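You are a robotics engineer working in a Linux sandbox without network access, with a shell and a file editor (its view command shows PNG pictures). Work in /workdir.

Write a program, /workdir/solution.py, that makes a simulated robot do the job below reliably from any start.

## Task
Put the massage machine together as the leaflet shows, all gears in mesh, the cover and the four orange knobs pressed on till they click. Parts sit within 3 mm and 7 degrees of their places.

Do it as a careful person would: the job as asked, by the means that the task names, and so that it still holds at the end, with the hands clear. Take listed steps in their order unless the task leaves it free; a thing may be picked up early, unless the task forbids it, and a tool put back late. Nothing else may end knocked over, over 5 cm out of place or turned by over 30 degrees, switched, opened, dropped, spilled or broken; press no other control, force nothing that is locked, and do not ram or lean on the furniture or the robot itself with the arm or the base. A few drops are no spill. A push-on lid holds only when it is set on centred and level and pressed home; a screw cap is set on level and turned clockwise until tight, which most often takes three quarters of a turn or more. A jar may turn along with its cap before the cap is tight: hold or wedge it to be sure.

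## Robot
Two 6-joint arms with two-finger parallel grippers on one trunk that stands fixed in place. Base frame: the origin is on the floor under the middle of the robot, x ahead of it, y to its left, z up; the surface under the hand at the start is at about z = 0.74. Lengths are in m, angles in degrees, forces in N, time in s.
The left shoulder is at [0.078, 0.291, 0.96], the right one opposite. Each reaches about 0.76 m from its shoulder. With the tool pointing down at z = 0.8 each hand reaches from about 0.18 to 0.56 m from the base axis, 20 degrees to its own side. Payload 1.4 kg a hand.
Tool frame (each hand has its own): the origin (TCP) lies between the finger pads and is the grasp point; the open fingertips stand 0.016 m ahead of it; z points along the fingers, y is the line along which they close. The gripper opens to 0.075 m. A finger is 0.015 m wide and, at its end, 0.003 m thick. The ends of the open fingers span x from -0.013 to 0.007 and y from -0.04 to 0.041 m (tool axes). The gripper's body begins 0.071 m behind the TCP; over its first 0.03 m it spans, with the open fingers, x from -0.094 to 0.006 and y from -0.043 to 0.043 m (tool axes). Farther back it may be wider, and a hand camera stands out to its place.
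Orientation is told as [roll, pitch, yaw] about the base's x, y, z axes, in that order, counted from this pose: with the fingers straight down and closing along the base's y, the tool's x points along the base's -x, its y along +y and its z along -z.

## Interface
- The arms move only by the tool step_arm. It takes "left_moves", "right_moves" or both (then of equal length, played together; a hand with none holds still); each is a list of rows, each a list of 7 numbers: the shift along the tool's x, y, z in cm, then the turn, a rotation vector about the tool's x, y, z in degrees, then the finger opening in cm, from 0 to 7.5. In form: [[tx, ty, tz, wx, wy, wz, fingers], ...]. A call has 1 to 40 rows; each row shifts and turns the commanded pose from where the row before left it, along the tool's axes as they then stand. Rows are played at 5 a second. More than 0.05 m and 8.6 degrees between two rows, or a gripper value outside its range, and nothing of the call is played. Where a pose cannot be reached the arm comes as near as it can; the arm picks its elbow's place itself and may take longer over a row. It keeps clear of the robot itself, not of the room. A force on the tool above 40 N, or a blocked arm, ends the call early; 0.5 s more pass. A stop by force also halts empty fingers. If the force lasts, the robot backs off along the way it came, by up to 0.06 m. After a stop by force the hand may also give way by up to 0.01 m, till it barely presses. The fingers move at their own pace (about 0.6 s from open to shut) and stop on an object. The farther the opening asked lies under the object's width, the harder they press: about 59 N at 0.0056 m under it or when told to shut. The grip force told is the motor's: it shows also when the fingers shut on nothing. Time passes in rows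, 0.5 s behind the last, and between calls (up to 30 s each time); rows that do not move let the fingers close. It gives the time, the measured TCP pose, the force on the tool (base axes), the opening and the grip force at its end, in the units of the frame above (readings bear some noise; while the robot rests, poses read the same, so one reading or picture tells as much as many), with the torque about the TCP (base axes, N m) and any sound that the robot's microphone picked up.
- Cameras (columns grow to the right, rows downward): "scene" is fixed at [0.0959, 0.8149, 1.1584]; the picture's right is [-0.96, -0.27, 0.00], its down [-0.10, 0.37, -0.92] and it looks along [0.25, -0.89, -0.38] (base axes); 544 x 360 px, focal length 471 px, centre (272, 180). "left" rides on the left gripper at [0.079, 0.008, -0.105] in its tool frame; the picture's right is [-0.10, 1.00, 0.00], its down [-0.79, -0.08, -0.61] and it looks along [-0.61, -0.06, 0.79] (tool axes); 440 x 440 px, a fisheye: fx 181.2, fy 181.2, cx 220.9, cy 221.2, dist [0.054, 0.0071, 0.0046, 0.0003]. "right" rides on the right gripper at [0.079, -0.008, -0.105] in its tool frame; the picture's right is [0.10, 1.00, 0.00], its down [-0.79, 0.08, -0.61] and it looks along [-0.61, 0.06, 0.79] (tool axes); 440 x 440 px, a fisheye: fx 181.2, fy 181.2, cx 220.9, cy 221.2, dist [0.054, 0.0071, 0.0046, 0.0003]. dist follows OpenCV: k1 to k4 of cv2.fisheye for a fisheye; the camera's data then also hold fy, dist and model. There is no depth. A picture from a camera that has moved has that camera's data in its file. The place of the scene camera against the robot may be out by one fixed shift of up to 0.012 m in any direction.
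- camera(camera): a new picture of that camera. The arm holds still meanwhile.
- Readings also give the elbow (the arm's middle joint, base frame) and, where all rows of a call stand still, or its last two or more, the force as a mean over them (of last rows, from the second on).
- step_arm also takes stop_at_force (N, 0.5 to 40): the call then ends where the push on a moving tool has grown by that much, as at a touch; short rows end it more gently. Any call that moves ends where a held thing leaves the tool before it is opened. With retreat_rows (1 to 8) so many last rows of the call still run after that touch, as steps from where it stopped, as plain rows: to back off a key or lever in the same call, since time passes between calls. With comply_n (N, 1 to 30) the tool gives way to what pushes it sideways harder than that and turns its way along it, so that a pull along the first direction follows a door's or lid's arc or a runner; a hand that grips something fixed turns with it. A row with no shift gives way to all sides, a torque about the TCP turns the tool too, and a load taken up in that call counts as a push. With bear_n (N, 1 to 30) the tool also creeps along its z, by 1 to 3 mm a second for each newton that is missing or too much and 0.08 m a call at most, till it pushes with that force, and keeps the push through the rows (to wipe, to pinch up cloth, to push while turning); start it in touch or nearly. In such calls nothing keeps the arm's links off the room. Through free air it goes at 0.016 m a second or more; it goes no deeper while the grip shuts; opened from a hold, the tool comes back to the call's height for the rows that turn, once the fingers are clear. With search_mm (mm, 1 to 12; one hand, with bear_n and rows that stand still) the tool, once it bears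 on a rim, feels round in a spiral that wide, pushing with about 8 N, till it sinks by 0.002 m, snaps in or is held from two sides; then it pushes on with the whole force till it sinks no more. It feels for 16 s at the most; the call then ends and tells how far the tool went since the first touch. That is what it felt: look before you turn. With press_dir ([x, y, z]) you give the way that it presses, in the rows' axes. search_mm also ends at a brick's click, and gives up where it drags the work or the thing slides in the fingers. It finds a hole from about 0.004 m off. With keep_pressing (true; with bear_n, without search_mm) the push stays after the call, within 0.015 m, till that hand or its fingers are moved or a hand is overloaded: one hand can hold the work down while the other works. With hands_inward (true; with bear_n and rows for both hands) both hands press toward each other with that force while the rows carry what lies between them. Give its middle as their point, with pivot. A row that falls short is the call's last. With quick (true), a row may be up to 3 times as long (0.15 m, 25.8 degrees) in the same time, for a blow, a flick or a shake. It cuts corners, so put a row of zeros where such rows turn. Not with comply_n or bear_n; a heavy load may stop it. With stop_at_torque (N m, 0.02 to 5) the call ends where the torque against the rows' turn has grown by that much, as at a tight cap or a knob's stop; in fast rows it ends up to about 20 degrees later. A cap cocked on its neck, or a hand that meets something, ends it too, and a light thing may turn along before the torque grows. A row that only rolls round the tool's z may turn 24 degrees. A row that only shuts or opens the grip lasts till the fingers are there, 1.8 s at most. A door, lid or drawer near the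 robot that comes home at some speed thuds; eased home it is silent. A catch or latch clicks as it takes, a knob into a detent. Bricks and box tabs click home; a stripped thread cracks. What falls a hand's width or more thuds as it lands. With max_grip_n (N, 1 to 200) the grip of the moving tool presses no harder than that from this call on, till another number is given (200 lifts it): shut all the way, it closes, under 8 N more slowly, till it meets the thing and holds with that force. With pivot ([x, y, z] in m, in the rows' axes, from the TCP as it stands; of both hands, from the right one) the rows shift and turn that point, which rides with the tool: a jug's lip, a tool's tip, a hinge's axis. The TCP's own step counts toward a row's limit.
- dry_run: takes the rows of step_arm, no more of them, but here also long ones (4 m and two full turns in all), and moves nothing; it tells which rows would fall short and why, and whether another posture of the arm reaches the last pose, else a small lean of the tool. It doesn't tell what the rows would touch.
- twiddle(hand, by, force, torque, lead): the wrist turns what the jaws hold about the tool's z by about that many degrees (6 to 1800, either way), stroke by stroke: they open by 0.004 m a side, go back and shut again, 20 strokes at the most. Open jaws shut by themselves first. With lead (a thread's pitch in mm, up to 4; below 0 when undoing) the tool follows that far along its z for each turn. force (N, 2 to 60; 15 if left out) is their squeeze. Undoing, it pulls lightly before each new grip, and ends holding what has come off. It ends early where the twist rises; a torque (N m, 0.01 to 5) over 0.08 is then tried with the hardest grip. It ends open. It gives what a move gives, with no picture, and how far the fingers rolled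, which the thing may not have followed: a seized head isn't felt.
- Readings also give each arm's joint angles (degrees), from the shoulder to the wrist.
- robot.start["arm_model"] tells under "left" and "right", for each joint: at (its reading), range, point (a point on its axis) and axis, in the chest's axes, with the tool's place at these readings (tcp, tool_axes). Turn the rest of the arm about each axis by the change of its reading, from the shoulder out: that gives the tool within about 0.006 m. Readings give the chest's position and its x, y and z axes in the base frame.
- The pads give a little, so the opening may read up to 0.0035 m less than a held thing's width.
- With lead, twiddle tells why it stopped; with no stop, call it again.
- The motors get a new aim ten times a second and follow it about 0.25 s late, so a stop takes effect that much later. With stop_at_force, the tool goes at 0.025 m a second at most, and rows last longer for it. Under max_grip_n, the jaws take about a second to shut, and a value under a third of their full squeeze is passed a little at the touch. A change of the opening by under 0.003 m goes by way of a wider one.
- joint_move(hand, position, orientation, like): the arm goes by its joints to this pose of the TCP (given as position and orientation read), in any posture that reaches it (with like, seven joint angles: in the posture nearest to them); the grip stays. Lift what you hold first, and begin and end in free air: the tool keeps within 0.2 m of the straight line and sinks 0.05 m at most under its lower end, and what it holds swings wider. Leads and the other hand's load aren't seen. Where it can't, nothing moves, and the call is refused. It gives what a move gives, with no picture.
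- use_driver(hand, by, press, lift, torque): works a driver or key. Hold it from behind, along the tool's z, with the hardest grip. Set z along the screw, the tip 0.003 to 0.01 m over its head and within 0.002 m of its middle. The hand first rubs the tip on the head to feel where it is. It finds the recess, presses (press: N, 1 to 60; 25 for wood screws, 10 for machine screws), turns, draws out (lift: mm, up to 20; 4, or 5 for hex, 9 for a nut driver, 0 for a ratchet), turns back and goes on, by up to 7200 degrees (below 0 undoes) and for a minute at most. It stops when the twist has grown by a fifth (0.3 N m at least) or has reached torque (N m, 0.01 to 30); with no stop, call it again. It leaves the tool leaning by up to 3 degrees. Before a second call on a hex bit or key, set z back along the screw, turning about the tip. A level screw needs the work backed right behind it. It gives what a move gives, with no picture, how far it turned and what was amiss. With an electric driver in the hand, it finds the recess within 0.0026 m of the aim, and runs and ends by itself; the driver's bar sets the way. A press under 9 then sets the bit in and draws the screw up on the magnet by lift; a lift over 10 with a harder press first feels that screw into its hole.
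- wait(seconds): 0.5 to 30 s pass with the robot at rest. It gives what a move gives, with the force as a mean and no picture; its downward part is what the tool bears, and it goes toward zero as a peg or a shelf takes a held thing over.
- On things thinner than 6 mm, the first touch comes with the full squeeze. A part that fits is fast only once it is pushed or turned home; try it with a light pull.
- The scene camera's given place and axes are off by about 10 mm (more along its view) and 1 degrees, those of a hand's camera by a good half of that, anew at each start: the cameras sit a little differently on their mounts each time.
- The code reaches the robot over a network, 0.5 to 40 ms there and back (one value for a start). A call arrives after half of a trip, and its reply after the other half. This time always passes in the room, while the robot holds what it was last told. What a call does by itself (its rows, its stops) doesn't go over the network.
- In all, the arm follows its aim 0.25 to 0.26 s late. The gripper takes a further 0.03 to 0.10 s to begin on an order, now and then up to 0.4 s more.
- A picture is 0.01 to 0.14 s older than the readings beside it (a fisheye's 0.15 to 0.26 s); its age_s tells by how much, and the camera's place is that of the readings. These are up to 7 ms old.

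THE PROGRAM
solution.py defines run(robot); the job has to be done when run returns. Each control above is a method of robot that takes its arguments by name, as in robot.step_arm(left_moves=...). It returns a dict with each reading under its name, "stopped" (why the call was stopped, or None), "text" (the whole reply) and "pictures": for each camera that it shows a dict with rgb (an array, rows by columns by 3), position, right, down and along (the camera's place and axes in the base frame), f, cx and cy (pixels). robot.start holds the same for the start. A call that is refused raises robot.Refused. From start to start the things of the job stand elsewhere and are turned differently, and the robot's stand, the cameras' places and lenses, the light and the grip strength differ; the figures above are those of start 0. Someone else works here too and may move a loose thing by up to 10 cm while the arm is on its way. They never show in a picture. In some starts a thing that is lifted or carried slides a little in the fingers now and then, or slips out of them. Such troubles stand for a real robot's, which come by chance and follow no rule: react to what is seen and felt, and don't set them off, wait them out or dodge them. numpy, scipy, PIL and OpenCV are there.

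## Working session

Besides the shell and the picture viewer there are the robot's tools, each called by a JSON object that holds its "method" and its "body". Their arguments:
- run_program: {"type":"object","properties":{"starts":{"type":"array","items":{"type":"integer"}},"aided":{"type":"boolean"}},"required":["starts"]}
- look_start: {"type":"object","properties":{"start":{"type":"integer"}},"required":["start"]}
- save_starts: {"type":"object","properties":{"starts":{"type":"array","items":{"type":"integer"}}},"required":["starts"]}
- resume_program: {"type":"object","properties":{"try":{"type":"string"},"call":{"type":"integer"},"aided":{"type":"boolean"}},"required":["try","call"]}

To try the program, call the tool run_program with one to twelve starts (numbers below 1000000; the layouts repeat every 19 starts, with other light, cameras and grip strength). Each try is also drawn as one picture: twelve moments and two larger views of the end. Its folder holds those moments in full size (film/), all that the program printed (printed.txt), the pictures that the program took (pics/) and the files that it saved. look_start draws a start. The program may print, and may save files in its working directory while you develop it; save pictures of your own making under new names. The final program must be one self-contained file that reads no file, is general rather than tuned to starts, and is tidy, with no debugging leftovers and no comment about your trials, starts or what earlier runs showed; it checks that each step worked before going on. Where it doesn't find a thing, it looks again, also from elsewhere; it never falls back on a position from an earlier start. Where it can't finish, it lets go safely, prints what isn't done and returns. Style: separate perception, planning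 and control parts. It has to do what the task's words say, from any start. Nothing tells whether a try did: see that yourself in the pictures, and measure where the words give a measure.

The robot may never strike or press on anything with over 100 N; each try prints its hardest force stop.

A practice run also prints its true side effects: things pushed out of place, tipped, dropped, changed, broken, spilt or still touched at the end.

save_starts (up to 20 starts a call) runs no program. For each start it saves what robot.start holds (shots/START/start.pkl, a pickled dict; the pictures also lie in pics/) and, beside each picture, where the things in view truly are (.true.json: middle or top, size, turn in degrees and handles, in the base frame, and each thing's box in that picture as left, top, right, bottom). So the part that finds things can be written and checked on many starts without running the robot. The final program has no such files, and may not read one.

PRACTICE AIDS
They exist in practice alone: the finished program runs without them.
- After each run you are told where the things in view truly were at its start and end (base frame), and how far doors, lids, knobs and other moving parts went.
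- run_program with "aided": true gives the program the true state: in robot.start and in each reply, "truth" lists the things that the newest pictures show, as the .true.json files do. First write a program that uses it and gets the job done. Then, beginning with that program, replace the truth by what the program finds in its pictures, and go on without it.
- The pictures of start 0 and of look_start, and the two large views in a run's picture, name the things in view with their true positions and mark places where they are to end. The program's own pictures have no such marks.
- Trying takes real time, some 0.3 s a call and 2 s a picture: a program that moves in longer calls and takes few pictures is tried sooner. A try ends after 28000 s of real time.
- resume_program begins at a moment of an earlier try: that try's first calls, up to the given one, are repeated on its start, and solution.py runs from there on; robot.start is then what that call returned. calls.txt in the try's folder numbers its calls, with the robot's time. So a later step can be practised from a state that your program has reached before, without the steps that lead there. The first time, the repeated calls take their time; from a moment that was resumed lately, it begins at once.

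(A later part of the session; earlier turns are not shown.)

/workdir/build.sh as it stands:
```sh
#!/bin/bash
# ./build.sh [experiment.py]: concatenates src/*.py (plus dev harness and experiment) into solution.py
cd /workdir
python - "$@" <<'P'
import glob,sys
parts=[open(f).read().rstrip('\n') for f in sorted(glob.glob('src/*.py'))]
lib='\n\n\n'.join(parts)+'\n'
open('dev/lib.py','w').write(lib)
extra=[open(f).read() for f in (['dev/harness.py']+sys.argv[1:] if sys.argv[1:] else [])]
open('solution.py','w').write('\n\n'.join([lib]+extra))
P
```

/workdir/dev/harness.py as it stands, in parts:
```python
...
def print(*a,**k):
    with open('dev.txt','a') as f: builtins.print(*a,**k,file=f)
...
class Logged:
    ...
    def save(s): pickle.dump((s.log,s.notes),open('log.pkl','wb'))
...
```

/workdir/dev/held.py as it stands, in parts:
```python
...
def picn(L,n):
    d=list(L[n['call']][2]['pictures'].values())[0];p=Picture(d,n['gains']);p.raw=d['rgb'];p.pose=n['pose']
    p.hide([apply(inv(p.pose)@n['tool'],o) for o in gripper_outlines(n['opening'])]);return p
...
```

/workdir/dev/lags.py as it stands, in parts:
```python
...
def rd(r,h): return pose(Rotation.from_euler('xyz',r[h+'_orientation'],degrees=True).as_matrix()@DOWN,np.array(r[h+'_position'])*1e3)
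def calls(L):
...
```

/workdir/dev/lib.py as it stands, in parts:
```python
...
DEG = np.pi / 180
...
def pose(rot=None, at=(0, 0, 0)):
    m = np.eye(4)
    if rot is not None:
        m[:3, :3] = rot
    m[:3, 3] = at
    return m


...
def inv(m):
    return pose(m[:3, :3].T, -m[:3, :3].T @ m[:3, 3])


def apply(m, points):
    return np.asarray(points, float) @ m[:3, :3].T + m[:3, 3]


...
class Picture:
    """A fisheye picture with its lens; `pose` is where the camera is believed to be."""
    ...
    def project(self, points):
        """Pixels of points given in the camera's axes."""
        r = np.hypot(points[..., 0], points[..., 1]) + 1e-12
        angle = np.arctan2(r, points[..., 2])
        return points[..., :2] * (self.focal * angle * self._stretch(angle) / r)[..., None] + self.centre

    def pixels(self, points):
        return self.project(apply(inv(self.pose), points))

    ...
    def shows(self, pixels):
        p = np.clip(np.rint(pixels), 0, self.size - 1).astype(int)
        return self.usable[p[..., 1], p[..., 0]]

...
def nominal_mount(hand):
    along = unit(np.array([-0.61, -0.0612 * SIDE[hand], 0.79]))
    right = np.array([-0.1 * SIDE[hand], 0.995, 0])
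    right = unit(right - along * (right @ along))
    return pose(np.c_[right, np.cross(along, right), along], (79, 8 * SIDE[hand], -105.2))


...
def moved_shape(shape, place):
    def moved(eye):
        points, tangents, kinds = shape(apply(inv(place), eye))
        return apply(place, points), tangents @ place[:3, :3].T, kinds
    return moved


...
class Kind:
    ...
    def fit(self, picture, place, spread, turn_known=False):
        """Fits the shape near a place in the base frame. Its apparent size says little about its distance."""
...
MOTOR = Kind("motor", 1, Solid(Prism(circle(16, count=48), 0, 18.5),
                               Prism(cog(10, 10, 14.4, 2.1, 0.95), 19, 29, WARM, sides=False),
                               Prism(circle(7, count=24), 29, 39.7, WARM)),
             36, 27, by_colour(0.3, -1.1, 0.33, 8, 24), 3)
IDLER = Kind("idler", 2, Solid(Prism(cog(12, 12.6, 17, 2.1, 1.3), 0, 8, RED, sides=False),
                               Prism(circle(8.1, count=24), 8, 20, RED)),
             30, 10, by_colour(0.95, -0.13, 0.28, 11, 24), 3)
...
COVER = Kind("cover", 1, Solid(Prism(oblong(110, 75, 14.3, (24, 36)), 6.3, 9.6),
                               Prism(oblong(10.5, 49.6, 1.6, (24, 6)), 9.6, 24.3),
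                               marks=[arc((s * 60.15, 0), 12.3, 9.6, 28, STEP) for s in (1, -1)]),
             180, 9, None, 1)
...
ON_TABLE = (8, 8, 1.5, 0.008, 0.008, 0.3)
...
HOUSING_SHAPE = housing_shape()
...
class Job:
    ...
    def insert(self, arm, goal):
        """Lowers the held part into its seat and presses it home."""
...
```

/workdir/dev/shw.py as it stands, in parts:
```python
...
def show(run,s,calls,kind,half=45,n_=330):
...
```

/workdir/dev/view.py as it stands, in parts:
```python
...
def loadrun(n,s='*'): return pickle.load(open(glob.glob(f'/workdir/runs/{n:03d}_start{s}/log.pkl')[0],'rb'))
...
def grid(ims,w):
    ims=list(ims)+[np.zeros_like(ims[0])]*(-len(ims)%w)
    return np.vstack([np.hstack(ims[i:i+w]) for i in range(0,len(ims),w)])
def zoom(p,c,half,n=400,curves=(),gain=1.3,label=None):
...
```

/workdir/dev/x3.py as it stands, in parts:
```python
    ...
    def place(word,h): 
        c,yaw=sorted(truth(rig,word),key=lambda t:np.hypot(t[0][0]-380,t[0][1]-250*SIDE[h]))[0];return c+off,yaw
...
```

```bash
cd /workdir; ./build.sh dev/none.py; cat dev/shw.py dev/held.py dev/view.py; ls runs | tail -20; grep -n "look\|PICK" runs/018_start14/dev.txt | tail -75 | cut -c1-150
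```

```text
from view import *
from held import picn,KN
def show(run,s,calls,kind,half=45,n_=330):
    L,N=loadrun(run,s);ims=[]
    for c in calls:
        n=[n for n in N if n['call']==c][0]
        p=picn(L,n)
        cands=[pl for k,pl in n['loose'] if k==kind.name]
        pl=min(cands,key=lambda pl:np.linalg.norm(pl[:3,3]-n['tool'][:3,3]))
        f=kind.fit(p,pl,ON_TABLE)
        cur=[]
        for P in (f.place,):
            seen=inv(p.pose)@P; X=apply(seen,kind.solid(inv(seen)[:3,3])[0]);cur.append(X[p.shows(p.project(X))])
        ims.append(zoom(p,p.pixels(pl[:3,3]+(0,0,10)),half,n_,cur,label=f'{s} #{c} n{f.count} {f.score:.2f}'))
    return ims
from view import *
import lib
KN={k.name:k for k in KINDS}
WORD={'battery':'battery','motor':'motor','idler':'idler','drive gear':'drive','cover':'cover','disc':'disc','knob':'knob'}
def picn(L,n):
    d=list(L[n['call']][2]['pictures'].values())[0];p=Picture(d,n['gains']);p.raw=d['rgb'];p.pose=n['pose']
    p.hide([apply(inv(p.pose)@n['tool'],o) for o in gripper_outlines(n['opening'])]);return p
def true_in_housing(r,name,near):
    T=r.get('truth') or [];H=[t for t in T if 'housing' in t['name']]
    if not H: return None
    H=flat(H[0]['centre'][0]*1e3,H[0]['centre'][1]*1e3,H[0]['yaw']*DEG)
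    C=[apply(inv(H),np.array(t['centre'])*1e3)-(0,0,t['size'][2]*500) for t in T if WORD[name] in t['name']]
    C=[c for c in C if np.linalg.norm(c-near)<10]
    return C[0] if C else None
def held_cases(runs):
    for f in runs:
        L,N=pickle.load(open(f+'/log.pkl','rb'))
        for n in N:
            if n['kind']=='look' and n['load'] and n['seen']:
                name,place=n['load'];m=inv(n['housing'])@n['tool']@place
                t=true_in_housing(L[n['call']][2],name,m[:3,3])
                if t is not None:
                    m=m.copy();m[:3,3]=t;p=picn(L,n);yield f,n,name,p,inv(p.pose)@n['housing']@m
import sys;sys.path.insert(0,'/workdir/dev')
from lib import *
import pickle,glob
from PIL import Image
np.set_printoptions(precision=2,suppress=True,linewidth=200)
def loadrun(n,s='*'): return pickle.load(open(glob.glob(f'/workdir/runs/{n:03d}_start{s}/log.pkl')[0],'rb'))
def pic(L,i,pose=None):
    d=list(L[i][2]['pictures'].values())[0];p=Picture(d);p.raw=d['rgb']
    if pose is not None: p.pose=pose
    return p
def save(a,f='/workdir/tmp/a.png'): Image.fromarray(np.clip(a,0,255).astype(np.uint8)).save(f)
def crop(p,target,half,n=400,up=None):
    z=np.array(target)-p.pose[:3,3];z=unit(z)
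    y=-np.array(up,float) if up is not None else p.pose[:3,1]
    x=unit(np.cross(y,z));y=np.cross(z,x)
    u=np.linspace(-half,half,n);U,V=np.meshgrid(u,u)
    uv=p.pixels(np.array(target)+U[...,None]*x+V[...,None]*y).astype(np.float32)
    return cv2.remap(p.raw,uv,None,cv2.INTER_CUBIC)
def grid(ims,w):
    ims=list(ims)+[np.zeros_like(ims[0])]*(-len(ims)%w)
    return np.vstack([np.hstack(ims[i:i+w]) for i in range(0,len(ims),w)])
def zoom(p,c,half,n=400,curves=(),gain=1.3,label=None):
    "raw pixel crop around pixel c with curves (camera-frame points) drawn"
    k=n/(2*half);A=np.array([[k,0,n/2-k*c[0]],[0,k,n/2-k*c[1]]])
    im=np.clip(cv2.warpAffine(p.raw,A,(n,n),flags=cv2.INTER_CUBIC)*float(gain),0,255).astype(np.uint8)
    for X,col in zip(curves,[(0,255,0),(255,0,255),(0,255,255),(255,255,0)]*9):
        for u in p.project(X)*k+A[:,2]:
            if np.all(np.abs(u)<5000): cv2.circle(im,tuple(np.rint(u*16).astype(int)),12,col,-1,cv2.LINE_AA,4)
    if label: cv2.putText(im,str(label),(3,14),0,.45,(255,255,0),1,cv2.LINE_AA)
    return im
014_start13
014_start3
014_start5
015_start3
016_start13
016_start3
016_start5
016_start8
017_start0
017_start10
017_start13
017_start18
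017_start3
017_start8
018_start0
018_start10
018_start13
018_start14
019_start13
020_start13
3:#31 t48 PICK battery right lean 20 heading -6 width 52 cost 1.5 
9:  #40 look est [ 1.9  0.5 47.5  1.1  0.2  0.2] true [ 2.   0.8 39.4  0.   1. ] F [-3.6 -8.   0.4] w51.2
11:  #43 look est [ 0.9 -0.5 12.1  0.2  0.2  0.1] true [ 0.  -0.2 11.4  0.   0. ] F [1.  0.4 0.7] w51.2
15:  #49 look(no machine) est [ 0.1 -0.8 -0.6 -0.4  0.  -0.2] true [ 0.  -0.2  0.4  0.   0. ] F [2.1 2.7 0.8] w51.2
19:#56 t78 PICK motor left lean 10 heading -0 width 14 cost 0.3 
25:  #64 look est [-1.5  1.8 48.9  0.   0.8  0.6] true [-0.9  2.2 49.4 -1.   0. ] F [ 1.2 -0.3  0.1] w12.6
27:  #67 look est [-0.   0.8 14.9 -0.2 -0.   0.2] true [ 0.1  1.2 15.4 -1.   1. ] F [ 2.6 -0.9  0.4] w12.6
31:  #73 look est [-0.1 -0.5  0.2  0.1 -0.   0.9] true [ 0.1  0.2  0.4 -1.   1. ] F [ 3.2 -2.6 -0.7] w12.6
36:#82 t103 PICK idler left lean 20 heading 3 width 16 cost 2.2 
41:#117 t158 PICK idler left lean 20 heading -87 width 16 cost 2.3 
47:  #126 look est [-1.3  0.3 30.8  0.4  0.  -0.3] true [-1.9  0.  29.3 -0.   1. ] F [ 0.8 -0.5  3.1] w14.6
49:  #128 look est [-2.5 -0.8 13.6  0.6 -0.4 -0.1] true [-2.9 -1.  12.3 -0.   1. ] F [-3.8  2.7  1.6] w14.6
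53:  #133 look(no machine) est [-0.4  0.1  0.7  0.6  0.   0. ] true [ 0.1  0.   0.3 -0.   0. ] F [-0.4 -0.1  0.4] w14.6
60:#149 t189 PICK idler right lean 20 heading 1 width 16 cost 3.5 
66:  #157 look est [ 1.8  0.2 26.8  0.   1.  -0.1] true [ 1.9  0.  26.3 -1.7  1. ] F [ 5.2  4.2 -0.5] w14.6
68:  #159 look est [-1.   0.9 18.6 -0.   0.  -0. ] true [-0.1  0.  18.3 -1.7  0. ] F [ 3.7  3.7 -0.6] w14.6
72:  #165 look est [-0.3  0.4  0.1 -0.2  0.3 -0.1] true [-0.1  0.   0.3 -1.7  1. ] F [-2.  -1.7  0.2] w14.6
82:#212 t269 PICK drive gear left lean 20 heading -1 width 22 cost 1.5 
88:  #220 look est [ 3.2  1.9 30.1 -0.4  0.2 -0.4] true [ 2.9  0.  30.8 -0.2  1. ] F [-2.3  3.   0.9] w20.9
90:  #222 look est [ 0.1 -1.3 14.2  0.5  0.5 -0.2] true [-0.1 -3.  14.8 -0.2  2. ] F [-0.5  0.2  1.1] w20.9
94:  #227 look est [-0.2  1.3 -0.9  0.2 -0.4  0.5] true [-0.1  0.  -0.2 -0.2  1. ] F [-2.1  1.8  0.7] w20.9
98:#234 t294 PICK drive gear right lean 30 heading 9 width 22 cost 3.0 
104:  #243 look est [ 1.   0.6 47.9 -0.3  0.4  0.4] true [ 1.1  0.  47.8  0.1  1. ] F [-1.6 -3.8 -0.3] w20.8
106:  #246 look est [ 0.8  1.5 16.  -0.4  0.3  0.2] true [ 1.1  1.  13.8  0.1  1. ] F [2.7 4.7 1. ] w20.8
110:  #251 look est [-1.   1.5  0.4  0.3  0.4 -0.4] true [-0.9  1.  -0.2 -0.9  0. ] F [ 0.4 -0.5 -0.6] w20.8
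114:#257 t318 PICK cover right lean 10 heading 88 width 21 cost 0.8 
120:  #265 look(no machine) est [ 2.   1.5 36.2  0.1  0.3  0.2] true [ 3.   2.  36.8  0.   0. ] F [-6.6 -7.7 -3.1] w21.6
122:  #267 look(no machine) est [ 2.6 -0.1 65.9 -0.2  0.2  0.3] true [ 4.   1.  65.8  0.   0. ] F [ -9.5 -11.2  -4.1] w21.6
125:  #270 look(no machine) est [229.7 -36.5 -23.9  -1.7  -0.2  87.8] true [227.  -39.  -35.2  88.    1. ] F [-0.6  0.8  0.1] w21.1
130:#307 t393 PICK cover left lean 20 heading -92 width 21 cost 1.2 
136:  #315 look(no machine) est [ 0.5 -3.2 33.4  0.7 -0.2 -0.8] true [ 0.  -1.  32.8 -1.   1. ] F [-5.   1.9 -0.7] w21.5
138:  #317 look(no machine) est [ 0.4 -2.5 60.3  0.6 -0.2 -0.4] true [ 0.  -1.  59.8 -1.   1. ] F [ 0.5 -0.9 -2. ] w21.5
140:  #319 look(no machine) est [-1.6 -4.8 89.4  0.8 -0.4 -0.3] true [-2.  -3.  89.8 -1.   1. ] F [-0.7  0.6 -1.6] w21.5
142:  #321 look est [ -0.9  -3.3 120.3   0.7  -0.4  -0.3] true [ -1.   -2.  119.8  -1.    1. ] F [-2.3  2.  -2.2] w21.5
144:  #323 look(no machine) est [-0.8 -2.5 26.6  1.3 -0.6 -0.1] true [ 0.  -1.  25.8 -1.   1. ] F [1.2 0.  0.1] w21.5
147:  #326 look(no machine) est [ 0.2  0.7 11.3 -0.1  0.  -0.1] true [ 1.   2.  10.8 -1.   0. ] F [ 0.4 -0.5  0.7] w21.5
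153:  #333 look(no machine) est [-0.8 -1.2  1.   0.2 -0.2 -0.1] true [ 0.   0.   1.8 -1.   0. ] F [-3.5  2.8  0.1] w21.5
157:#339 t427 PICK disc left lean 0 heading -53 width 22.5 cost 1.0 
163:  #349 look est [-1.1 -0.1 28.3 -0.   0.1 -0.2] true [-1.9  1.  28.3 -0.8  1. ] F [-1.4  1.4 -1.5] w22.2
165:  #351 look est [ 0.5  0.1 14.7  0.1  0.  -0.1] true [-0.9  1.  14.3 -0.8  0. ] F [0.9 1.2 1.8] w22.2
169:  #354 look est [ 0.  -0.9 -0.7  0.3 -0.1 -0.1] true [-0.9  0.  -0.7 -0.8  0. ] F [ 1.   0.3 -0.5] w22.2
173:#360 t448 PICK disc left lean 0 heading 32 width 22.5 cost 1.0 
179:  #369 look est [ 0.9  0.3 28.8 -0.1  0.3 -0.2] true [-0.1  0.  28.3 -1.7  0. ] F [-2.7  2.1  1. ] w21.8
181:  #371 look est [ 0.2  1.  13.8  0.  -0.1 -0.2] true [-0.1  1.  13.3 -0.7  0. ] F [ 0.  -0.6  0.8] w21.8
185:  #376 look est [-0.1 -0.4 -0.8  0.3  0.4  0. ] true [-0.1  0.  -0.7 -0.7  0. ] F [-1.   1.5  0.5] w21.8
189:#382 t471 PICK knob left lean 0 heading 45 width 28.6 cost 0.3 
195:  #390 look(no machine) est [-0.6 -0.3 31.3  0.5 -0.2  0.6] true [   0.2    0.2   30.8 -165.7    1. ] F [-6.9  5.  -0.9] w27.2
197:  #392 look est [ 2.7 -0.6 60.9  0.5 -0.4 -0.7] true [   3.2    0.2   60.8 -166.7    1. ] F [-0.7  0.7  0.1] w27.2
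199:  #395 look est [ 0.4 -1.2 12.4 -0.4 -0.2 -0.3] true [   1.2   -0.8   11.8 -166.7    0. ] F [-0.9  0.5  1.5] w27.2
205:  #402 look est [-1.2  0.1 -1.5 -0.   1.8 -0.5] true [   0.2    0.2   -1.2 -166.7    5. ] F [ 0.7 -2.4  1.2] w27.2
209:#408 t501 PICK knob left lean 0 heading -0 width 28.6 cost 0.3 
215:  #416 look(no machine) est [-1.7  1.1 36.8  0.1 -0.4  0.5] true [-0.9  2.8 36.8 56.3  1. ] F [-2.3  2.1  0.3] w27.2
217:  #418 look(no machine) est [-2.2  0.1 60.3 -0.7  0.1  0.3] true [ 57.1  -0.2   0.8 163.3   0. ] F [-0.4  1.  -3.1] w27.2
219:  #420 look(no machine) est [-1.1  0.2 90.4 -0.6  0.1  0.2] true [ 57.1  -0.2   0.8 163.3   0. ] F [-0.4  0.7 -2.4] w27.2
221:  #422 look est [ -1.    0.9 117.   -0.9   0.2   0.1] true [ 57.1  -0.2   0.8 163.3   0. ] F [ 0.5  0.7 -2.2] w27.2
223:  #425 look(no machine) est [-1.3 -1.2 12.2 -0.3 -0.  -0. ] true [-0.9 -0.2 11.8 56.3  0. ] F [-1.   0.4  1.5] w27.2
229:  #433 look(no machine) est [-2.7 -0.9 -0.7  0.2  0.8  0.4] true [-1.9 -0.2 -1.2 56.3  3. ] F [0.2 0.1 0.9] w27.3
233:#439 t535 PICK knob left lean 10 heading -150 width 28.6 cost 0.6 
239:  #447 look est [ 2.3 -3.3 39.9  0.3  0.6 -0.5] true [  1.7  -2.3  39.8 102.3   1. ] F [-4.5  4.4 -0.1] w27.2
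241:  #450 look est [ 0.5 -3.7 12.6 -0.1 -0.8 -0.3] true [  0.7  -2.3  12.8 102.3   1. ] F [-0.2  0.3  1.2] w27.2
246:  #458 look est [ 0.1 -1.7 -1.9  0.1 -0.3  0. ] true [ -0.3  -1.3  -1.2 102.3   0. ] F [-1.3  0.5  2. ] w27.2
248:  #462 look est [ 2.3  1.2 13.9  0.2  0.5 -0. ] true [  1.7   2.7  14.8 102.3   1. ] F [ 0.6 -0.1  1.4] w27.2
254:  #472 look est [ 0.4 -1.5 -1.8  0.2  0.3 -0.1] true [ -0.3  -0.3  -1.2 102.3   1. ] F [ 1.1 -1.3  0. ] w27.2
256:  #476 look est [ 1.  -0.1 12.7  0.  -0.2 -0. ] true [  0.7   0.7  12.8 102.3   1. ] F [-1.1  1.1  2.3] w27.2
261:  #482 look est [ 0.1 -1.3 -1.7 -0.  -0.6 -0.3] true [ -0.3  -0.3  -1.2 102.3   1. ] F [ 2.3 -2.2  1.7] w27.2
263:  #486 look est [-0.5 -1.2 13.  -0.1 -0.2 -0.2] true [ -1.3  -0.3  12.8 102.3   1. ] F [-0.9  0.7  1.7] w27.2
269:  #493 look est [ 0.2 -1.6 -2.2  0.3 -0.1  0.9] true [ -0.3  -1.3  -1.2 104.3   4. ] F [0.  0.3 2. ] w27.2
274:#501 t610 PICK knob left lean 10 heading -135 width 28.6 cost 0.9 
280:  #509 look est [ 2.3 -3.1 39.6  0.2  0.5 -0.8] true [  4.   -0.7  39.8 115.3   1. ] F [-11.    7.1  -1.7] w27.3
282:  #512 look est [ 3.7  2.5 16.2 -0.   0.4 -0.4] true [  4.    3.3  16.8 116.3   0. ] F [ 0.5 -0.6  1.9] w27.3
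288:  #520 look est [ 1.6  1.8 -2.5  0.1  0.3  0. ] true [  2.    3.3  -2.2 117.3   5. ] F [-3.   3.2  0.1] w27.3
```

```bash
cd /workdir; export OMP_NUM_THREADS=1 OPENBLAS_NUM_THREADS=1; cat > tmp/m1.py <<'E'
import sys;sys.path.insert(0,'dev')
from shw import *
L,N=loadrun(18,14)
ims=[]
for c in (265,323,349,390,416,447):
    n=[n for n in N if n['call']==c][0];p=picn(L,n)
    cur=[]
    sh=HOUSING_SHAPE if c<330 else moved_shape(COVER.solid,[pl for k,pl in n['mounted'] if k=='cover'][0])
    seen=inv(p.pose)@n['housing'];X=apply(seen,sh(inv(seen)[:3,3])[0]);cur.append(X[p.shows(p.project(X))][::2])
    ims.append(zoom(p,(220,220),200,520,cur,label=c,gain=1.2))
save(grid(ims,3))
E
python tmp/m1.py
```

```text
(no output)
```

View /workdir/tmp/a.png

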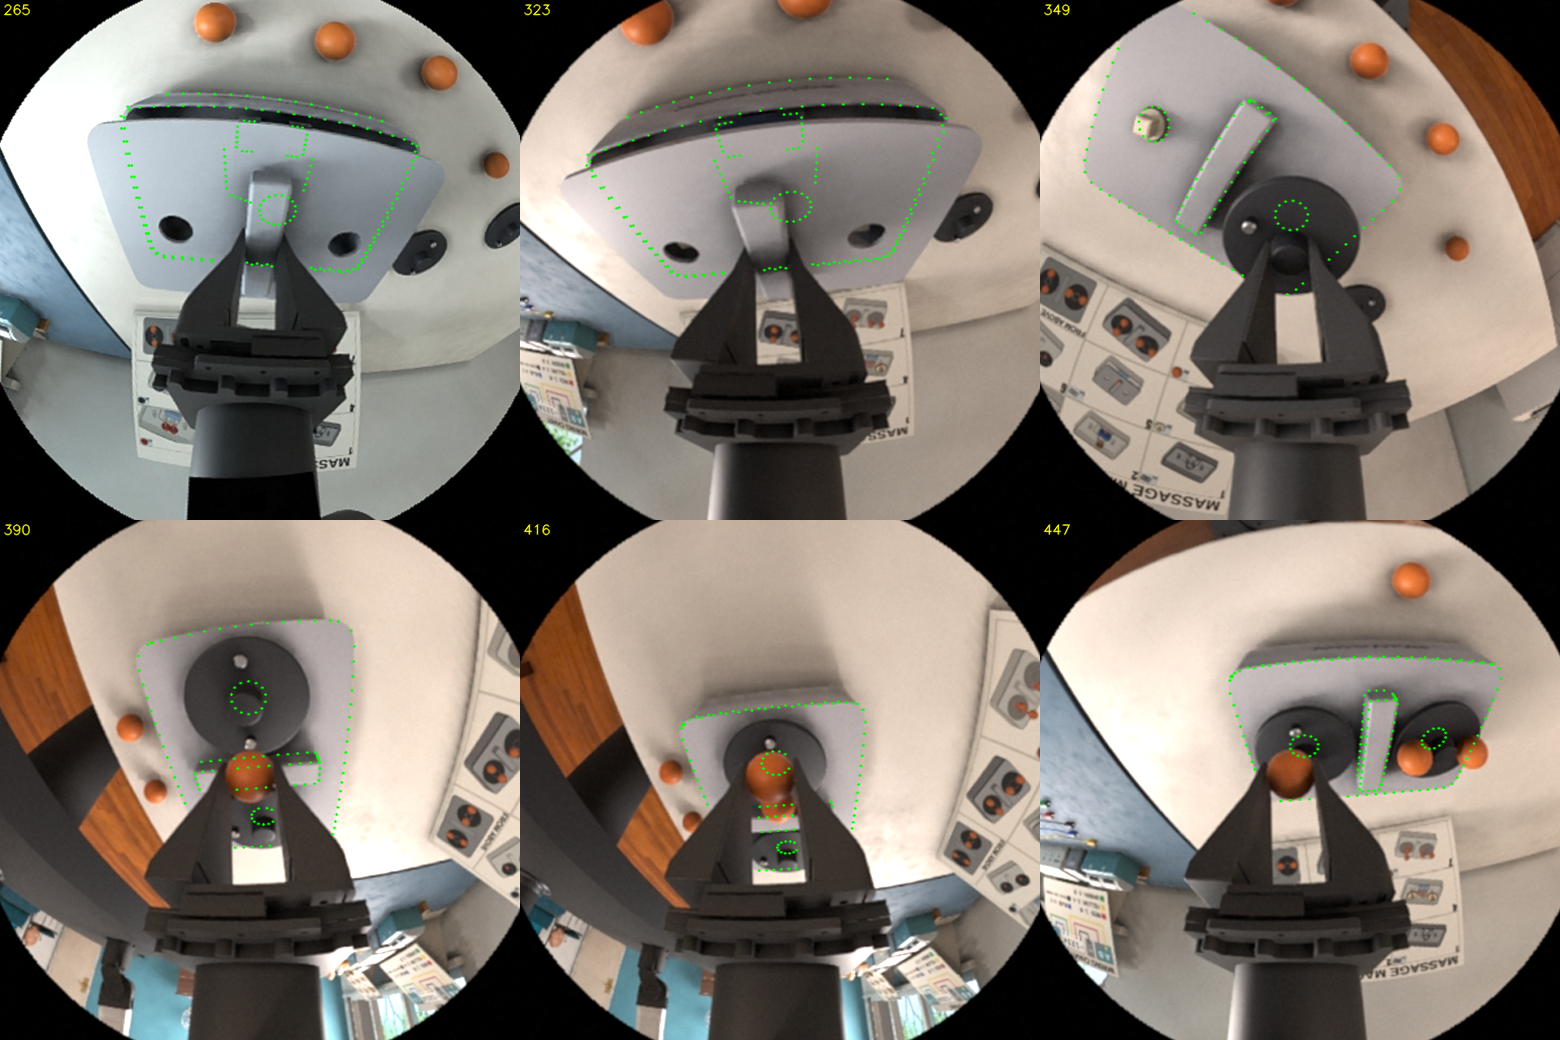

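```bash
cd /workdir; cat dev/x7.py; cat dev/lags.py | head -40; cat runs/020_start13/dev.txt | grep -v "trim\|loose\|grasp\|gripped" | tail -42 | cut -c1-190
```

```text
def _run(robot):
    job=Job(robot);arm=job.rig.arms['left'];job.make_way(arm)
    for el in (-30,-42,-48,-54,-60):
      for k in range(2):
        sh=31.5-el*.55
        b=np.radians([0,sh,el,-sh-el-5-15*k,-5,-13]);a=np.radians([20,15,16,-35,0,-30])
        arm.run(arm.spaced([a],40)+[a])
        arm.run(arm.spaced([b],40)+[b]);o=[(b-arm.q)[1:4]/DEG];z=[(arm.reading()-forward('left',b))[[0,2],3]]
        for i in range(4): job.rig.call('wait',seconds=.5);o.append((b-arm.q)[1:4]/DEG);z.append((arm.reading()-forward('left',b))[[0,2],3])
        print(el,forward('left',b)[:3,3].round(),*o,'xz',z[0],z[1],z[-1])
from view import *
def rd(r,h): return pose(Rotation.from_euler('xyz',r[h+'_orientation'],degrees=True).as_matrix()@DOWN,np.array(r[h+'_position'])*1e3)
def calls(L):
    "yields (index,hand,kwargs,q before,q after,commanded joint path incl. start,reply)"
    aim={h:rd(L[0][2],h) for h in SIDE};last=L[0][2]
    for i,(n,k,r) in enumerate(L[1:],1):
        if n=='joint_move':
            h=k['hand'];a0=aim[h];aim[h]=rd({h+'_orientation':k['orientation'],h+'_position':k['position']},h)
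            yield i,h,dict(k,jm=1),inverse(h,rd(last,h)),inverse(h,rd(r,h)),np.array([inverse(h,a0),inverse(h,aim[h])]),r
        if n=='step_arm':
            for h in SIDE:
                if h+'_moves' in k:
                    P=[aim[h]]
                    for row in k[h+'_moves']: P.append(P[-1]@nudge(np.r_[np.array(row[:3])*10,np.radians(row[3:6])]))
                    aim[h]=rd(r,h) if ('bear_n' in k or r['stopped'] or 'out of reach' in r['text']) else P[-1]
                    yield i,h,k,inverse(h,rd(last,h)),inverse(h,rd(r,h)),np.array([inverse(h,m) for m in P]),r
        if 'left_position' in r: last=r
-30 [506. 295. 875.] [ 0.8  0.1 -0.1] [ 0.7  0.1 -0.1] [ 0.7  0.1 -0.1] [ 0.7  0.1 -0.1] [ 0.7  0.1 -0.1] xz [0.9 5.8] [0.9 5.7] [1.  5.7]
-30 [570. 295. 877.] [ 1.4 -1.8  0.2] [ 1.4 -1.7  0.2] [ 1.4 -1.7  0.2] [ 1.3 -1.7  0.1] [ 1.3 -1.7  0.1] xz [-5.2  2.9] [-5.1  2.9] [-5.   2.9]
-42 [526. 295. 875.] [-0.   2.5 -0.9] [-0.1  2.3 -0.9] [-0.   2.2 -0.8] [-0.2  2.4 -1. ] [-0.2  2.4 -1. ] xz [ 6.4 10.1] [5.8 9.1] [5.5 8.7]
-42 [589. 295. 877.] [ 0.6 -0.1 -1.1] [ 0.6 -0.1 -1.1] [ 0.6 -0.1 -1.1] [ 0.6 -0.1 -1. ] [ 0.5 -0.  -1.1] xz [-4.   4.2] [-3.9  3.9] [-3.8  3.8]
-48 [534. 295. 874.] [ 0.6  1.7 -0.7] [ 0.6  1.2 -0.7] [ 0.6  1.1 -0.7] [ 0.4  1.4 -0.9] [ 0.5  1.3 -0.8] xz [ 4.3 11.7] [2.4 9.6] [2.2 9.3]
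-48 [597. 295. 877.] [ 0.8  1.2 -1.5] [ 0.5  1.5 -1.7] [ 0.6  1.3 -1.6] [ 0.6  1.3 -1.6] [ 0.6  1.1 -1.5] xz [-0.5 12.2] [-0.7 11. ] [-0.9 10.5]
-54 [540. 295. 873.] [ 0.8  0.3 -0.7] [ 0.8 -0.1 -0.8] [ 0.8 -0.2 -0.8] [ 0.8 -0.2 -0.8] [ 0.8 -0.2 -0.7] xz [-0.8  7.8] [-2.6  5.9] [-2.7  5.6]
-54 [604. 295. 875.] [-0.9  2.5 -2.7] [-0.8  2.1 -2. ] [-0.7  2.  -1.9] [-0.7  1.9 -1.8] [-0.6  1.8 -1.8] xz [-3.4  2.4] [-1.5  2.5] [-1.7  2.2]
-60 [545. 295. 871.] [-0.9  1.5 -1.9] [-1.9  1.8 -1.7] [-2.   1.6 -1.8] [-2.   1.6 -1.8] [-2.   1.6 -1.8] xz [-4.4 -0.6] [-3.8 -7.4] [-5.1 -8.8]
-60 [609. 295. 874.] [-1.9  0.7 -1.5] [-1.3  0.4 -0.8] [-1.3 -0.1 -0.8] [-1.2 -0.1 -0.8] [-1.2 -0.1 -0.8] xz [ -6.9 -15. ] [ -4.  -10.4] [ -5.5 -12.4]
```

```bash
cd /workdir; python dev/sum.py 18; grep -n "loose" runs/018_start*/dev.txt | awk '{print}' | cut -c10-140 | awk -F'true-est' '{split($2,a,/[][ ]+/); if (a[2]^2+a[3]^2>9 || $0~/False/) print}'
```

```text
0:  batR0w:b motR0:b idlL0:b idlR50*: idlR0:b driL0:b driL20:b covR0:nnnn [the machine was not seen]b covR0:nnnn [the machine was not seen]nb covR0:nnnn [the machine was not seen]nb covR0:nnnn [the machine was not seen]nb covR0:nnnn [the machine was not seen]nb covR0:nnnn [the machine was not seen]nb covR0:nnnn [the machine was not seen]nb [Not done: the machine was not seen]
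10:  batR0w:b motR30: [the motor was not gripped] motR30:b idlR0:b idlL10:b driL20:b driR30:b covR0:nnn [the right hand cannot reach there]nb covR0:nnn [the right hand cannot reach there]nb covR0:nnn [the right hand cannot reach there]nb covR0:nnn [the right hand cannot reach there]nb covR0:nnn [the right hand cannot reach there]nb covR0:nnn [the right hand cannot reach there]nb covR0:nnn [the right hand cannot reach there]nb [Not done: the right hand cannot reach there]
13:  batR0w:b motL20: [the motor was not gripped]ll motL10:nnbwnbn idlR0:b idlR20:bw driR0:bw driL10:nb covR0:nnnn [the machine was not seen]nb covR0:nnnn [the machine was not seen]nb covR0:nnnn [the machine was not seen]nb covR0:nnnn [the machine was not seen]nb covR0:nnnn [the machine was not seen]nb covR0:nnnn [the machine was not seen]nb covR0:nnnn [the machine was not seen]nb [Not done: the machine was not seen]
14:  batR20w:bn motL10:bl idlL20:l [the idler is not between the fingers] idlL20:bnlll idlR20:b [the drive gear does not keep its place] driL20:b driR30:b covR10:nn [the right hand cannot reach there]nb covL20:nnnnn!bbn disL0:b disL0:b knoL0:nb!b knoL0:nnnn!bbn knoL10:bbbwbbbb!b knoL10:!bb
start0/dev.txt:50:  #100 loose True [ 684.4 -158.5] 27 true-est [ 0.6 -4.1 -0.5 -0.4  0. ]
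start0/dev.txt:52:  #102 loose True [ 684.8 -158. ] 28 true-est [ 1.1 -4.4 -0.5 -1.   0. ]
start10/dev.txt:20:  #57 loose True [540.7   2.2] 40 true-est [-0.1  5.2  0.   0.1  0. ]
start10/dev.txt:58:  #143 loose True [430.1 272.1] 19 true-est [-1.4 -3.1 -0.5  0.9  0. ]
start13/dev.txt:18:  #56 loose True [553.3 191.7] 43 true-est [-2.3 -2.4  0.  -0.1  0. ]
start13/dev.txt:26:  #95 loose False [551.2 195.2] 10 true-est [-0.6 -1.8  0.   0.3  0. ]
start13/dev.txt:27:  #98 loose False [512.4 205.1] 11 true-est [ 9.2 37.   0.  -0.8  0. ]
start14/dev.txt:34:  #79 loose False [578.9  75.5] 2 true-est [ 24.7 -54.1   0.5   0.2   0. ]
start14/dev.txt:37:  #84 loose False [524.8  52.1] 3 true-est [ 0.9 -0.2  0.5 -0.1  0. ]
start14/dev.txt:56:  #140 loose False [ 621.7 -216.8] 3 true-est [ 1.  -1.2 -0.5 -2.2  0. ]
start14/dev.txt:57:  #143 loose False [ 628.7 -215.3] 1 true-est [ 2.5 -8.3 -0.5 -0.6  0. ]
start14/dev.txt:58:  #146 loose False [ 604.3 -219.2] 15 true-est [ -1.5  16.1  -0.5 -14.4   0. ]
start14/dev.txt:59:  #149 loose True [ 626.1 -217. ] 31 true-est [ 0.7 -5.7 -0.5 -0.6  0. ]
start14/dev.txt:61:  #151 loose True [ 625.2 -216.2] 31 true-est [ 1.6 -4.8 -0.5 -0.8  0. ]
start14/dev.txt:113:  #257 loose True [ 364.4 -146.4] -2 true-est [-2.3 -3.  -0.5 -1.1  0. ]
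start14/dev.txt:115:  #259 loose True [ 364.3 -146.1] -2 true-est [-2.  -3.  -0.5 -1.1  0. ]
start14/dev.txt:129:  #307 loose True [ 362.5 -144.1] -2 true-est [ 1.2 -3.  -0.5 -0.1  0. ]
start14/dev.txt:131:  #309 loose True [ 362.6 -143.1] -2 true-est [ 2.2 -3.2 -0.5 -0.1  0. ]
start14/dev.txt:156:  #339 loose True [397.4 440.5] -8 true-est [-1.   5.1  0.   0.1  0. ]
start14/dev.txt:158:  #341 loose True [398.  440.8] -8 true-est [-0.7  4.6  0.   0.1  0. ]
start14/dev.txt:174:  #362 loose True [475.5 304.9] 2 true-est [-0.1  3.1  0.  -0.3  0. ]
start14/dev.txt:208:  #408 loose True [325.  322.6] 0 true-est [-1.4  3.  -0.5 56.6  0. ]
start14/dev.txt:210:  #410 loose True [324.3 322.9] 0 true-est [-1.   3.7 -0.5 56.6  0. ]
```

```bash
cd /workdir; export OMP_NUM_THREADS=1 OPENBLAS_NUM_THREADS=1; sed -n 17,24p runs/018_start10/dev.txt | cut -c1-170; sed -n 15,30p runs/018_start13/dev.txt | cut -c1-170; cat > tmp/m2.py <<'E'
import sys;sys.path.insert(0,'dev')
from shw import *
ims=[]
for s,cs,K in ((10,(55,57),MOTOR),(13,(54,56,95,98),MOTOR),(14,(140,143,146,149),IDLER)):
    L,N=loadrun(18,s)
    cs=[c for c in cs if any(n['call']==c for n in N)]
    ims+=show(18,s,cs,K,45,300)
save(grid(ims,5))
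E
python tmp/m2.py
```

```text
DONE battery [ 0.   0.  -0.   0.1  0.1 -0.3]
  #55 loose True [546.3   0.9] 41 true-est [-1.4 -0.5  0.  -0.9  0. ]
#55 t71 PICK motor right lean 30 heading 4 width 14 cost 3.0 
  #57 loose True [540.7   2.2] 40 true-est [-0.1  5.2  0.   0.1  0. ]
  #58 trim [ 4.3 -1.9  3. ] -> [-0.4 -1.5 -1.4] [-1.   0.9  0.2] n 1
  #60 trim [ 3.8 -3.3  0.7] -> [-1.6  0.4 -3.2] [-0.9  0.8  0.1] n 1
  #60 at grasp [2.7 0.4] z -3.1
SETBACK the motor was not gripped
  #49 look est [ 0.   0.1  0.5 -0.6  0.3 -0.6] true [-0.  -0.2  0.4  0.   1. ] F [-0.1  0.5  0.6] w51.2
  home? felt 0.7 seen [ 0.2 -0.1  0.4  0.   0.  -0. ]
DONE battery [ 0.3  0.  -0.3  0.1  0.1 -0.9]
  #56 loose True [553.3 191.7] 43 true-est [-2.3 -2.4  0.  -0.1  0. ]
#56 t78 PICK motor left lean 20 heading 8 width 14 cost 1.5 
  #58 loose True [553.1 193.8] 42 true-est [-0.2 -2.3  0.   0.9  0. ]
  #59 trim [-3.5 -0.  -0.5] -> [-1.9 -0.8 -3.7] [-0.7  0.2 -0.1] n 1
  #61 trim [1.9 3.9 2.3] -> [ 0.8  3.1 -0.3] [ 1.   0.5 -0.5] n 1
  #61 at grasp [-1.4  3.2] z -0.3
SETBACK the motor was not gripped
stock [('mot', 551, 195), ('idl', 504, -71), ('idl', 598, -291), ('dri', 515, -164), ('dri', 516, 92), ('cov', 329, -214), ('dis', 427, 331), ('dis', 262, 179), ('kno', 2
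  #95 loose False [551.2 195.2] 10 true-est [-0.6 -1.8  0.   0.3  0. ]
  #98 loose False [512.4 205.1] 11 true-est [ 9.2 37.   0.  -0.8  0. ]
  #101 loose True [555.8 194.1] 11 true-est [-0.  -1.   0.  -0.9  0. ]
#101 t151 PICK motor left lean 10 heading -20 width 14 cost 1.2 
  #103 loose True [555.5 194.4] 10 true-est [ 0.3 -0.7  0.  -0.4  0. ]
```

View /workdir/tmp/a.png

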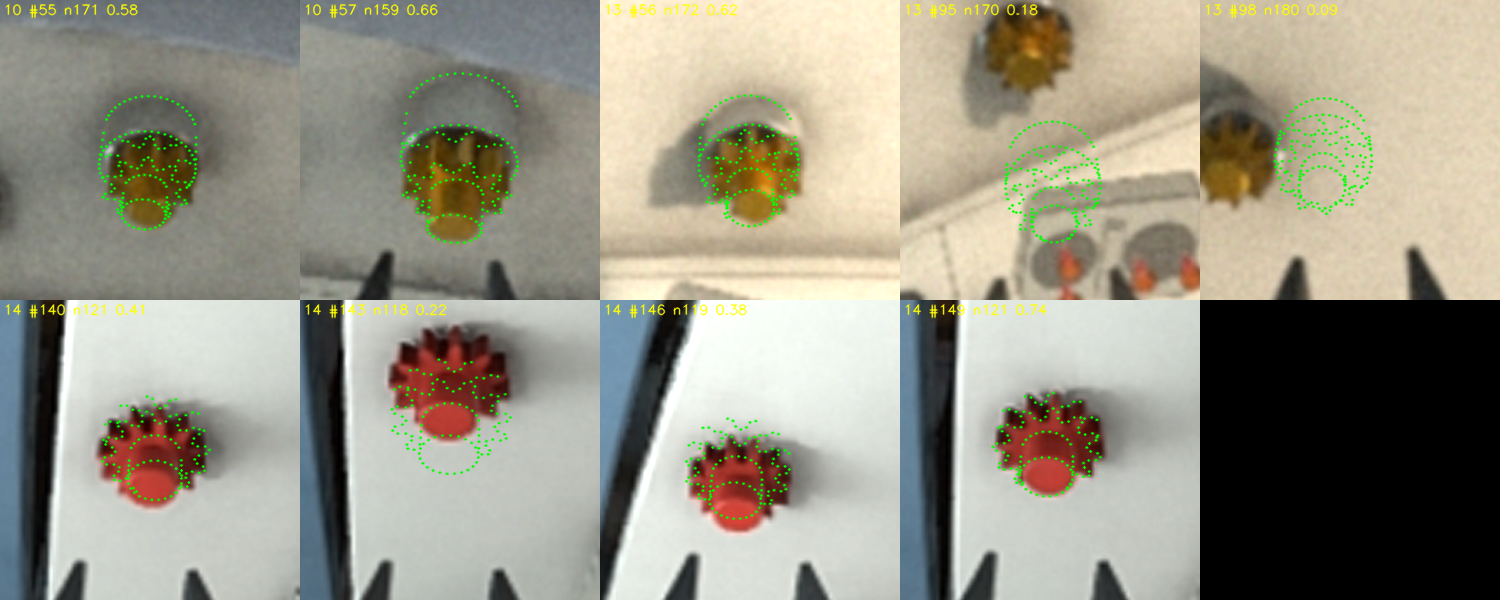

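```bash
cd /workdir; export OMP_NUM_THREADS=1 OPENBLAS_NUM_THREADS=1; cat > tmp/m3.py <<'E'
import sys;sys.path.insert(0,'dev')
from lags import *
for s,rng in ((13,range(53,62)),(13,range(93,104)),(14,range(138,152)),(10,range(53,61))):
    L,N=loadrun(18,s);C={c[0]:c for c in calls(L)}
    print('start',s)
    for i in rng:
        n,k,r=L[i]
        if n=='dry_run': continue
        if i in C:
            _,h,k,q0,q1,P,r=C[i]
            print(i,n,'t',r['time'],'rows',len(P)-1,'q',(q1/DEG).round(1),'cmd-q',((P[-1]-q1)/DEG).round(1),'max step',(np.abs(np.diff(P,axis=0)).max(0)/DEG).round(0),rd(r,h)[:3,3].round(1))
        elif n=='camera':
            d=list(r['pictures'].values())[0];h=k['camera']
            print(i,n,'t',r.get('time'),'age',d.get('age_s'),(Picture(d).told@inv(nominal_mount(h)))[:3,3].round(1),[x for x in r.keys()] if i==95 else '')
E
python tmp/m3.py
```

```text
start 13
53 step_arm t 75.4 rows 15 q [-26.1   1.6  19.9 -22.7  -1.   25.6] cmd-q [-0.  -0.9  0.7  0.6  0.   0.3] max step [7. 4. 2. 2. 1. 7.] [ 268.  -426.4  949.2]
55 step_arm t 78.4 rows 12 q [-12.   50.7 -27.9 -36.6   3.2  14.3] cmd-q [-0.3  0.5 -0.4 -0.6  0.5  0.4] max step [4. 5. 5. 2. 1. 5.] [538.2 196.6 843.6]
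56 camera t None age 0.206 [538.2 197.3 843.5] 
57 step_arm t 80.1 rows 5 q [-12.5  54.6 -23.5 -43.9   5.2  18.5] cmd-q [-0.2  0.9  0.2 -0.6  0.4  0.4] max step [0. 2. 2. 3. 1. 2.] [537.5 195.7 793.8]
58 camera t None age 0.22 [537.2 196.4 793.7] 
59 step_arm t 81.4 rows 3 q [-12.6  54.9 -23.4 -44.7   5.5  18.6] cmd-q [-0.1  0.5  0.1 -0.6 -0.   0.3] max step [0. 0. 0. 2. 1. 0.] [539.2 195.1 790.6]
60 step_arm t 82.3 rows 2 q [-11.6  55.6 -22.5 -47.1   4.8  18. ] cmd-q [ 0.5  1.   0.4 -0.7 -0.5 -0.4] max step [2. 1. 1. 2. 1. 1.] [543.2 201.6 781.3]
61 step_arm t 84.0 rows 3 q [-11.2  55.9 -22.4 -47.1   3.3  17.8] cmd-q [ 0.1  0.8  0.4 -0.3  0.3 -0.2] max step [0. 0. 0. 2. 2. 0.] [542.2 201.  779. ]
start 13
94 step_arm t 140.9 rows 13 q [-11.2  69.1 -62.1 -10.4  -5.  -13.7] cmd-q [-0.2 -1.6  2.5 -2.5  0.   0.2] max step [4. 6. 8. 1. 0. 2.] [538.5 200.6 841.3]
95 camera t None age 0.214 [538.4 201.5 841. ] ['stopped', 'text', 'taken', 'truth', 'pictures']
97 step_arm t 145.8 rows 17 q [ -5.4  51.5 -27.2 -18.8  -3.5  86.4] cmd-q [ 0.  -1.   0.7 -0.4  0.2  0.4] max step [0. 1. 2. 2. 0. 7.] [501.8 203.9 842.5]
98 camera t None age 0.21 [501.3 204.3 842.4] 
100 step_arm t 150.7 rows 17 q [-11.2  67.2 -59.  -13.1  -5.  -12.7] cmd-q [-0.2 -0.8  1.5 -0.8  0.1 -0.5] max step [0. 2. 2. 1. 0. 7.] [542.  199.9 843.5]
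101 camera t None age 0.215 [541.3 200.6 842.7] 
102 step_arm t 152.4 rows 5 q [-11.2  70.5 -53.8 -20.7  -4.9 -12.6] cmd-q [-0.3 -0.1  1.5 -1.8  0.3  0.4] max step [0. 1. 2. 3. 0. 0.] [544.5 199.5 792.6]
103 camera t None age 0.206 [544.  200.4 792.3] 
start 14
139 step_arm t 183.4 rows 14 q [  7.9  66.9 -51.5 -39.9  -0.3  -3.5] cmd-q [ 0.3  0.8 -0.1  0.2 -0.1 -0.5] max step [3. 6. 6. 1. 1. 3.] [ 629.  -219.   819.9]
140 camera t None age 0.18 [ 631.2 -218.7  818.5] 
142 step_arm t 185.3 rows 5 q [  8.7  56.2 -26.9 -62.7  -2.3  -5.4] cmd-q [ 0.1 -0.7  1.2 -0.6 -0.  -0.1] max step [ 1.  6. 12. 11.  1.  1.] [ 632.1 -215.3  814.7]
143 camera t None age 0.191 [ 634.2 -214.8  813.1] 
145 step_arm t 187.3 rows 5 q [  7.8  59.2 -35.9 -47.7   3.4   7.3] cmd-q [-0.3  1.3 -1.5  1.4  0.7  0.7] max step [1. 2. 4. 6. 3. 5.] [ 609.6 -220.4  816.9]
146 camera t None age 0.178 [ 611.9 -219.8  815.5] 
148 step_arm t 189.3 rows 5 q [  8.1  67.4 -52.3 -39.3  -0.3  -5.1] cmd-q [ 0.2  1.5 -1.7  1.  -0.6 -0.5] max step [0. 4. 7. 4. 2. 5.] [ 628.2 -216.1  818.4]
149 camera t None age 0.179 [ 630.2 -215.8  816.8] 
150 step_arm t 190.7 rows 4 q [  8.2  70.6 -51.2 -42.8  -1.2  -5.5] cmd-q [ 0.1  1.2 -0.9 -0.  -0.4 -0.2] max step [0. 2. 1. 2. 0. 0.] [ 629.4 -217.6  785. ]
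151 camera t None age 0.201 [ 631.8 -217.2  783.4] 
start 10
54 step_arm t 70.9 rows 8 q [ 35.6  54.  -34.8 -49.1 -15.1 -26. ] cmd-q [-0.4  1.6 -1.6  0.2 -0.6  0.4] max step [1. 2. 5. 2. 3. 3.] [537.7  11.9 864.2]
55 camera t None age 0.195 [537.5  11.3 864.1] 
56 step_arm t 72.5 rows 5 q [ 34.7  56.4 -27.5 -60.4 -12.5 -18.7] cmd-q [-0.4  1.1  0.1 -0.7  0.8  0.6] max step [0. 1. 4. 4. 1. 3.] [543.6   7.8 813.8]
57 camera t None age 0.201 [543.4   7.5 813.5] 
58 step_arm t 73.7 rows 3 q [ 34.5  56.5 -27.  -60.1 -11.4 -20.2] cmd-q [-0.2  1.  -0.4 -0.1 -0.2  0.3] max step [0. 0. 0. 3. 2. 3.] [539.3   8.1 809.4]
59 step_arm t 74.6 rows 2 q [ 35.1  57.8 -26.1 -62.9 -13.3 -20.4] cmd-q [ 0.6  0.9  0.6 -0.8 -0.5 -0.3] max step [1. 1. 2. 3. 2. 1.] [541.4   9.7 796.7]
60 step_arm t 75.7 rows 3 q [ 35.2  57.9 -25.6 -63.  -11.6 -20.4] cmd-q [ 0.5  0.9  0.  -0.2 -0.5 -0.1] max step [0. 0. 0. 2. 3. 0.] [536.2  13.5 792.7]
```

```bash
cd /workdir; export OMP_NUM_THREADS=1 OPENBLAS_NUM_THREADS=1; cat > tmp/m4.py <<'E'
import sys;sys.path.insert(0,'dev')
from shw import *
ims=[]
for s,cs,h in ((10,range(57,64),'right'),(13,range(58,65),'left')):
    L,N=loadrun(18,s)
    for c in cs:
        n,k,r=L[c]
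        T=[t for t in r.get('truth') or [] if 'motor' in t['name']]
        print(s,c,n,r.get(h+'_grip_width'),r.get(h+'_wrist_force'),r.get(h+'_position'),[(t['centre'],t['tilt']) for t in T])
    c=cs[0];n=[n for n in N if n['call']==c][0];p=picn(L,n)
    pl=[pl for k,pl in n['loose'] if k=='motor'][0]
    for f in (MOTOR.fit(p,pl,(4, 4, 0.5, 0.006, 0.006, 0.05),True),MOTOR.fit(p,pl,ON_TABLE)):
        seen=inv(p.pose)@f.place; X=apply(seen,MOTOR.solid(inv(seen)[:3,3])[0])
        seen=f.seen; Y=apply(seen,MOTOR.solid(inv(seen)[:3,3])[0])
        print(f.place[:3,3],(p.pose@f.seen)[:3,3],f.score)
        ims.append(zoom(p,p.pixels(pl[:3,3]+(0,0,20)),40,390,[X,Y],label=f'{s} #{c} n{f.count} {f.score:.2f}'))
save(grid(ims,4))
E
python tmp/m4.py
```

```text
10 57 camera None None None [([0.553, 0.002, 0.76], 0)]
10 58 step_arm 0.0234 [-5.6, -3.9, 2.2] [0.5393, 0.0081, 0.8094] [([0.553, 0.002, 0.76], 0)]
10 59 step_arm 0.0234 [-0.9, -2.1, 1.5] [0.5414, 0.0097, 0.7967] [([0.553, 0.002, 0.76], 0)]
10 60 step_arm 0.0234 [-2.2, -3.1, 1.5] [0.5362, 0.0135, 0.7927] [([0.553, 0.003, 0.76], 0)]
10 61 step_arm 0.0 [-3.7, -3.3, 2.0] [0.5363, 0.0139, 0.7923] [([0.566, 0.011, 0.76], 0)]
10 62 step_arm 0.023 [-1.4, -1.9, 0.3] [0.5363, 0.0139, 0.7923] [([0.566, 0.011, 0.76], 0)]
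10 63 step_arm 0.023 [-1.1, -0.6, -2.1] [0.537, 0.0109, 0.8382] [([0.566, 0.011, 0.76], 0)]
[540.65   2.18 739.78] [548.52   3.97 734.39] 0.6357204651822961
[541.65   2.57 739.  ] [548.47   3.89 734.37] 0.6566840791896104
13 58 camera None None None [([0.545, 0.192, 0.76], 0)]
13 59 step_arm 0.0238 [-7.6, 2.1, 0.9] [0.5392, 0.1951, 0.7906] [([0.545, 0.192, 0.76], 0)]
13 60 step_arm 0.0238 [0.1, -1.8, 1.7] [0.5432, 0.2016, 0.7813] [([0.545, 0.192, 0.76], 0)]
13 61 step_arm 0.023 [-3.2, 0.2, 1.6] [0.5422, 0.201, 0.779] [([0.543, 0.193, 0.76], 0)]
13 62 step_arm 0.0179 [-3.8, 1.0, 2.0] [0.5427, 0.2006, 0.7795] [([0.543, 0.194, 0.76], 0)]
13 63 step_arm 0.0238 [-1.3, -0.3, 1.5] [0.5426, 0.2009, 0.7794] [([0.543, 0.194, 0.76], 0)]
13 64 step_arm 0.0238 [0.3, -0.1, -2.4] [0.5448, 0.2002, 0.8241] [([0.543, 0.194, 0.76], 0)]
[552.96 193.83 739.97] [555.16 194.18 737.93] 0.5685946507490358
[553.72 192.6  739.76] [555.39 194.19 737.65] 0.5769510822932665
```

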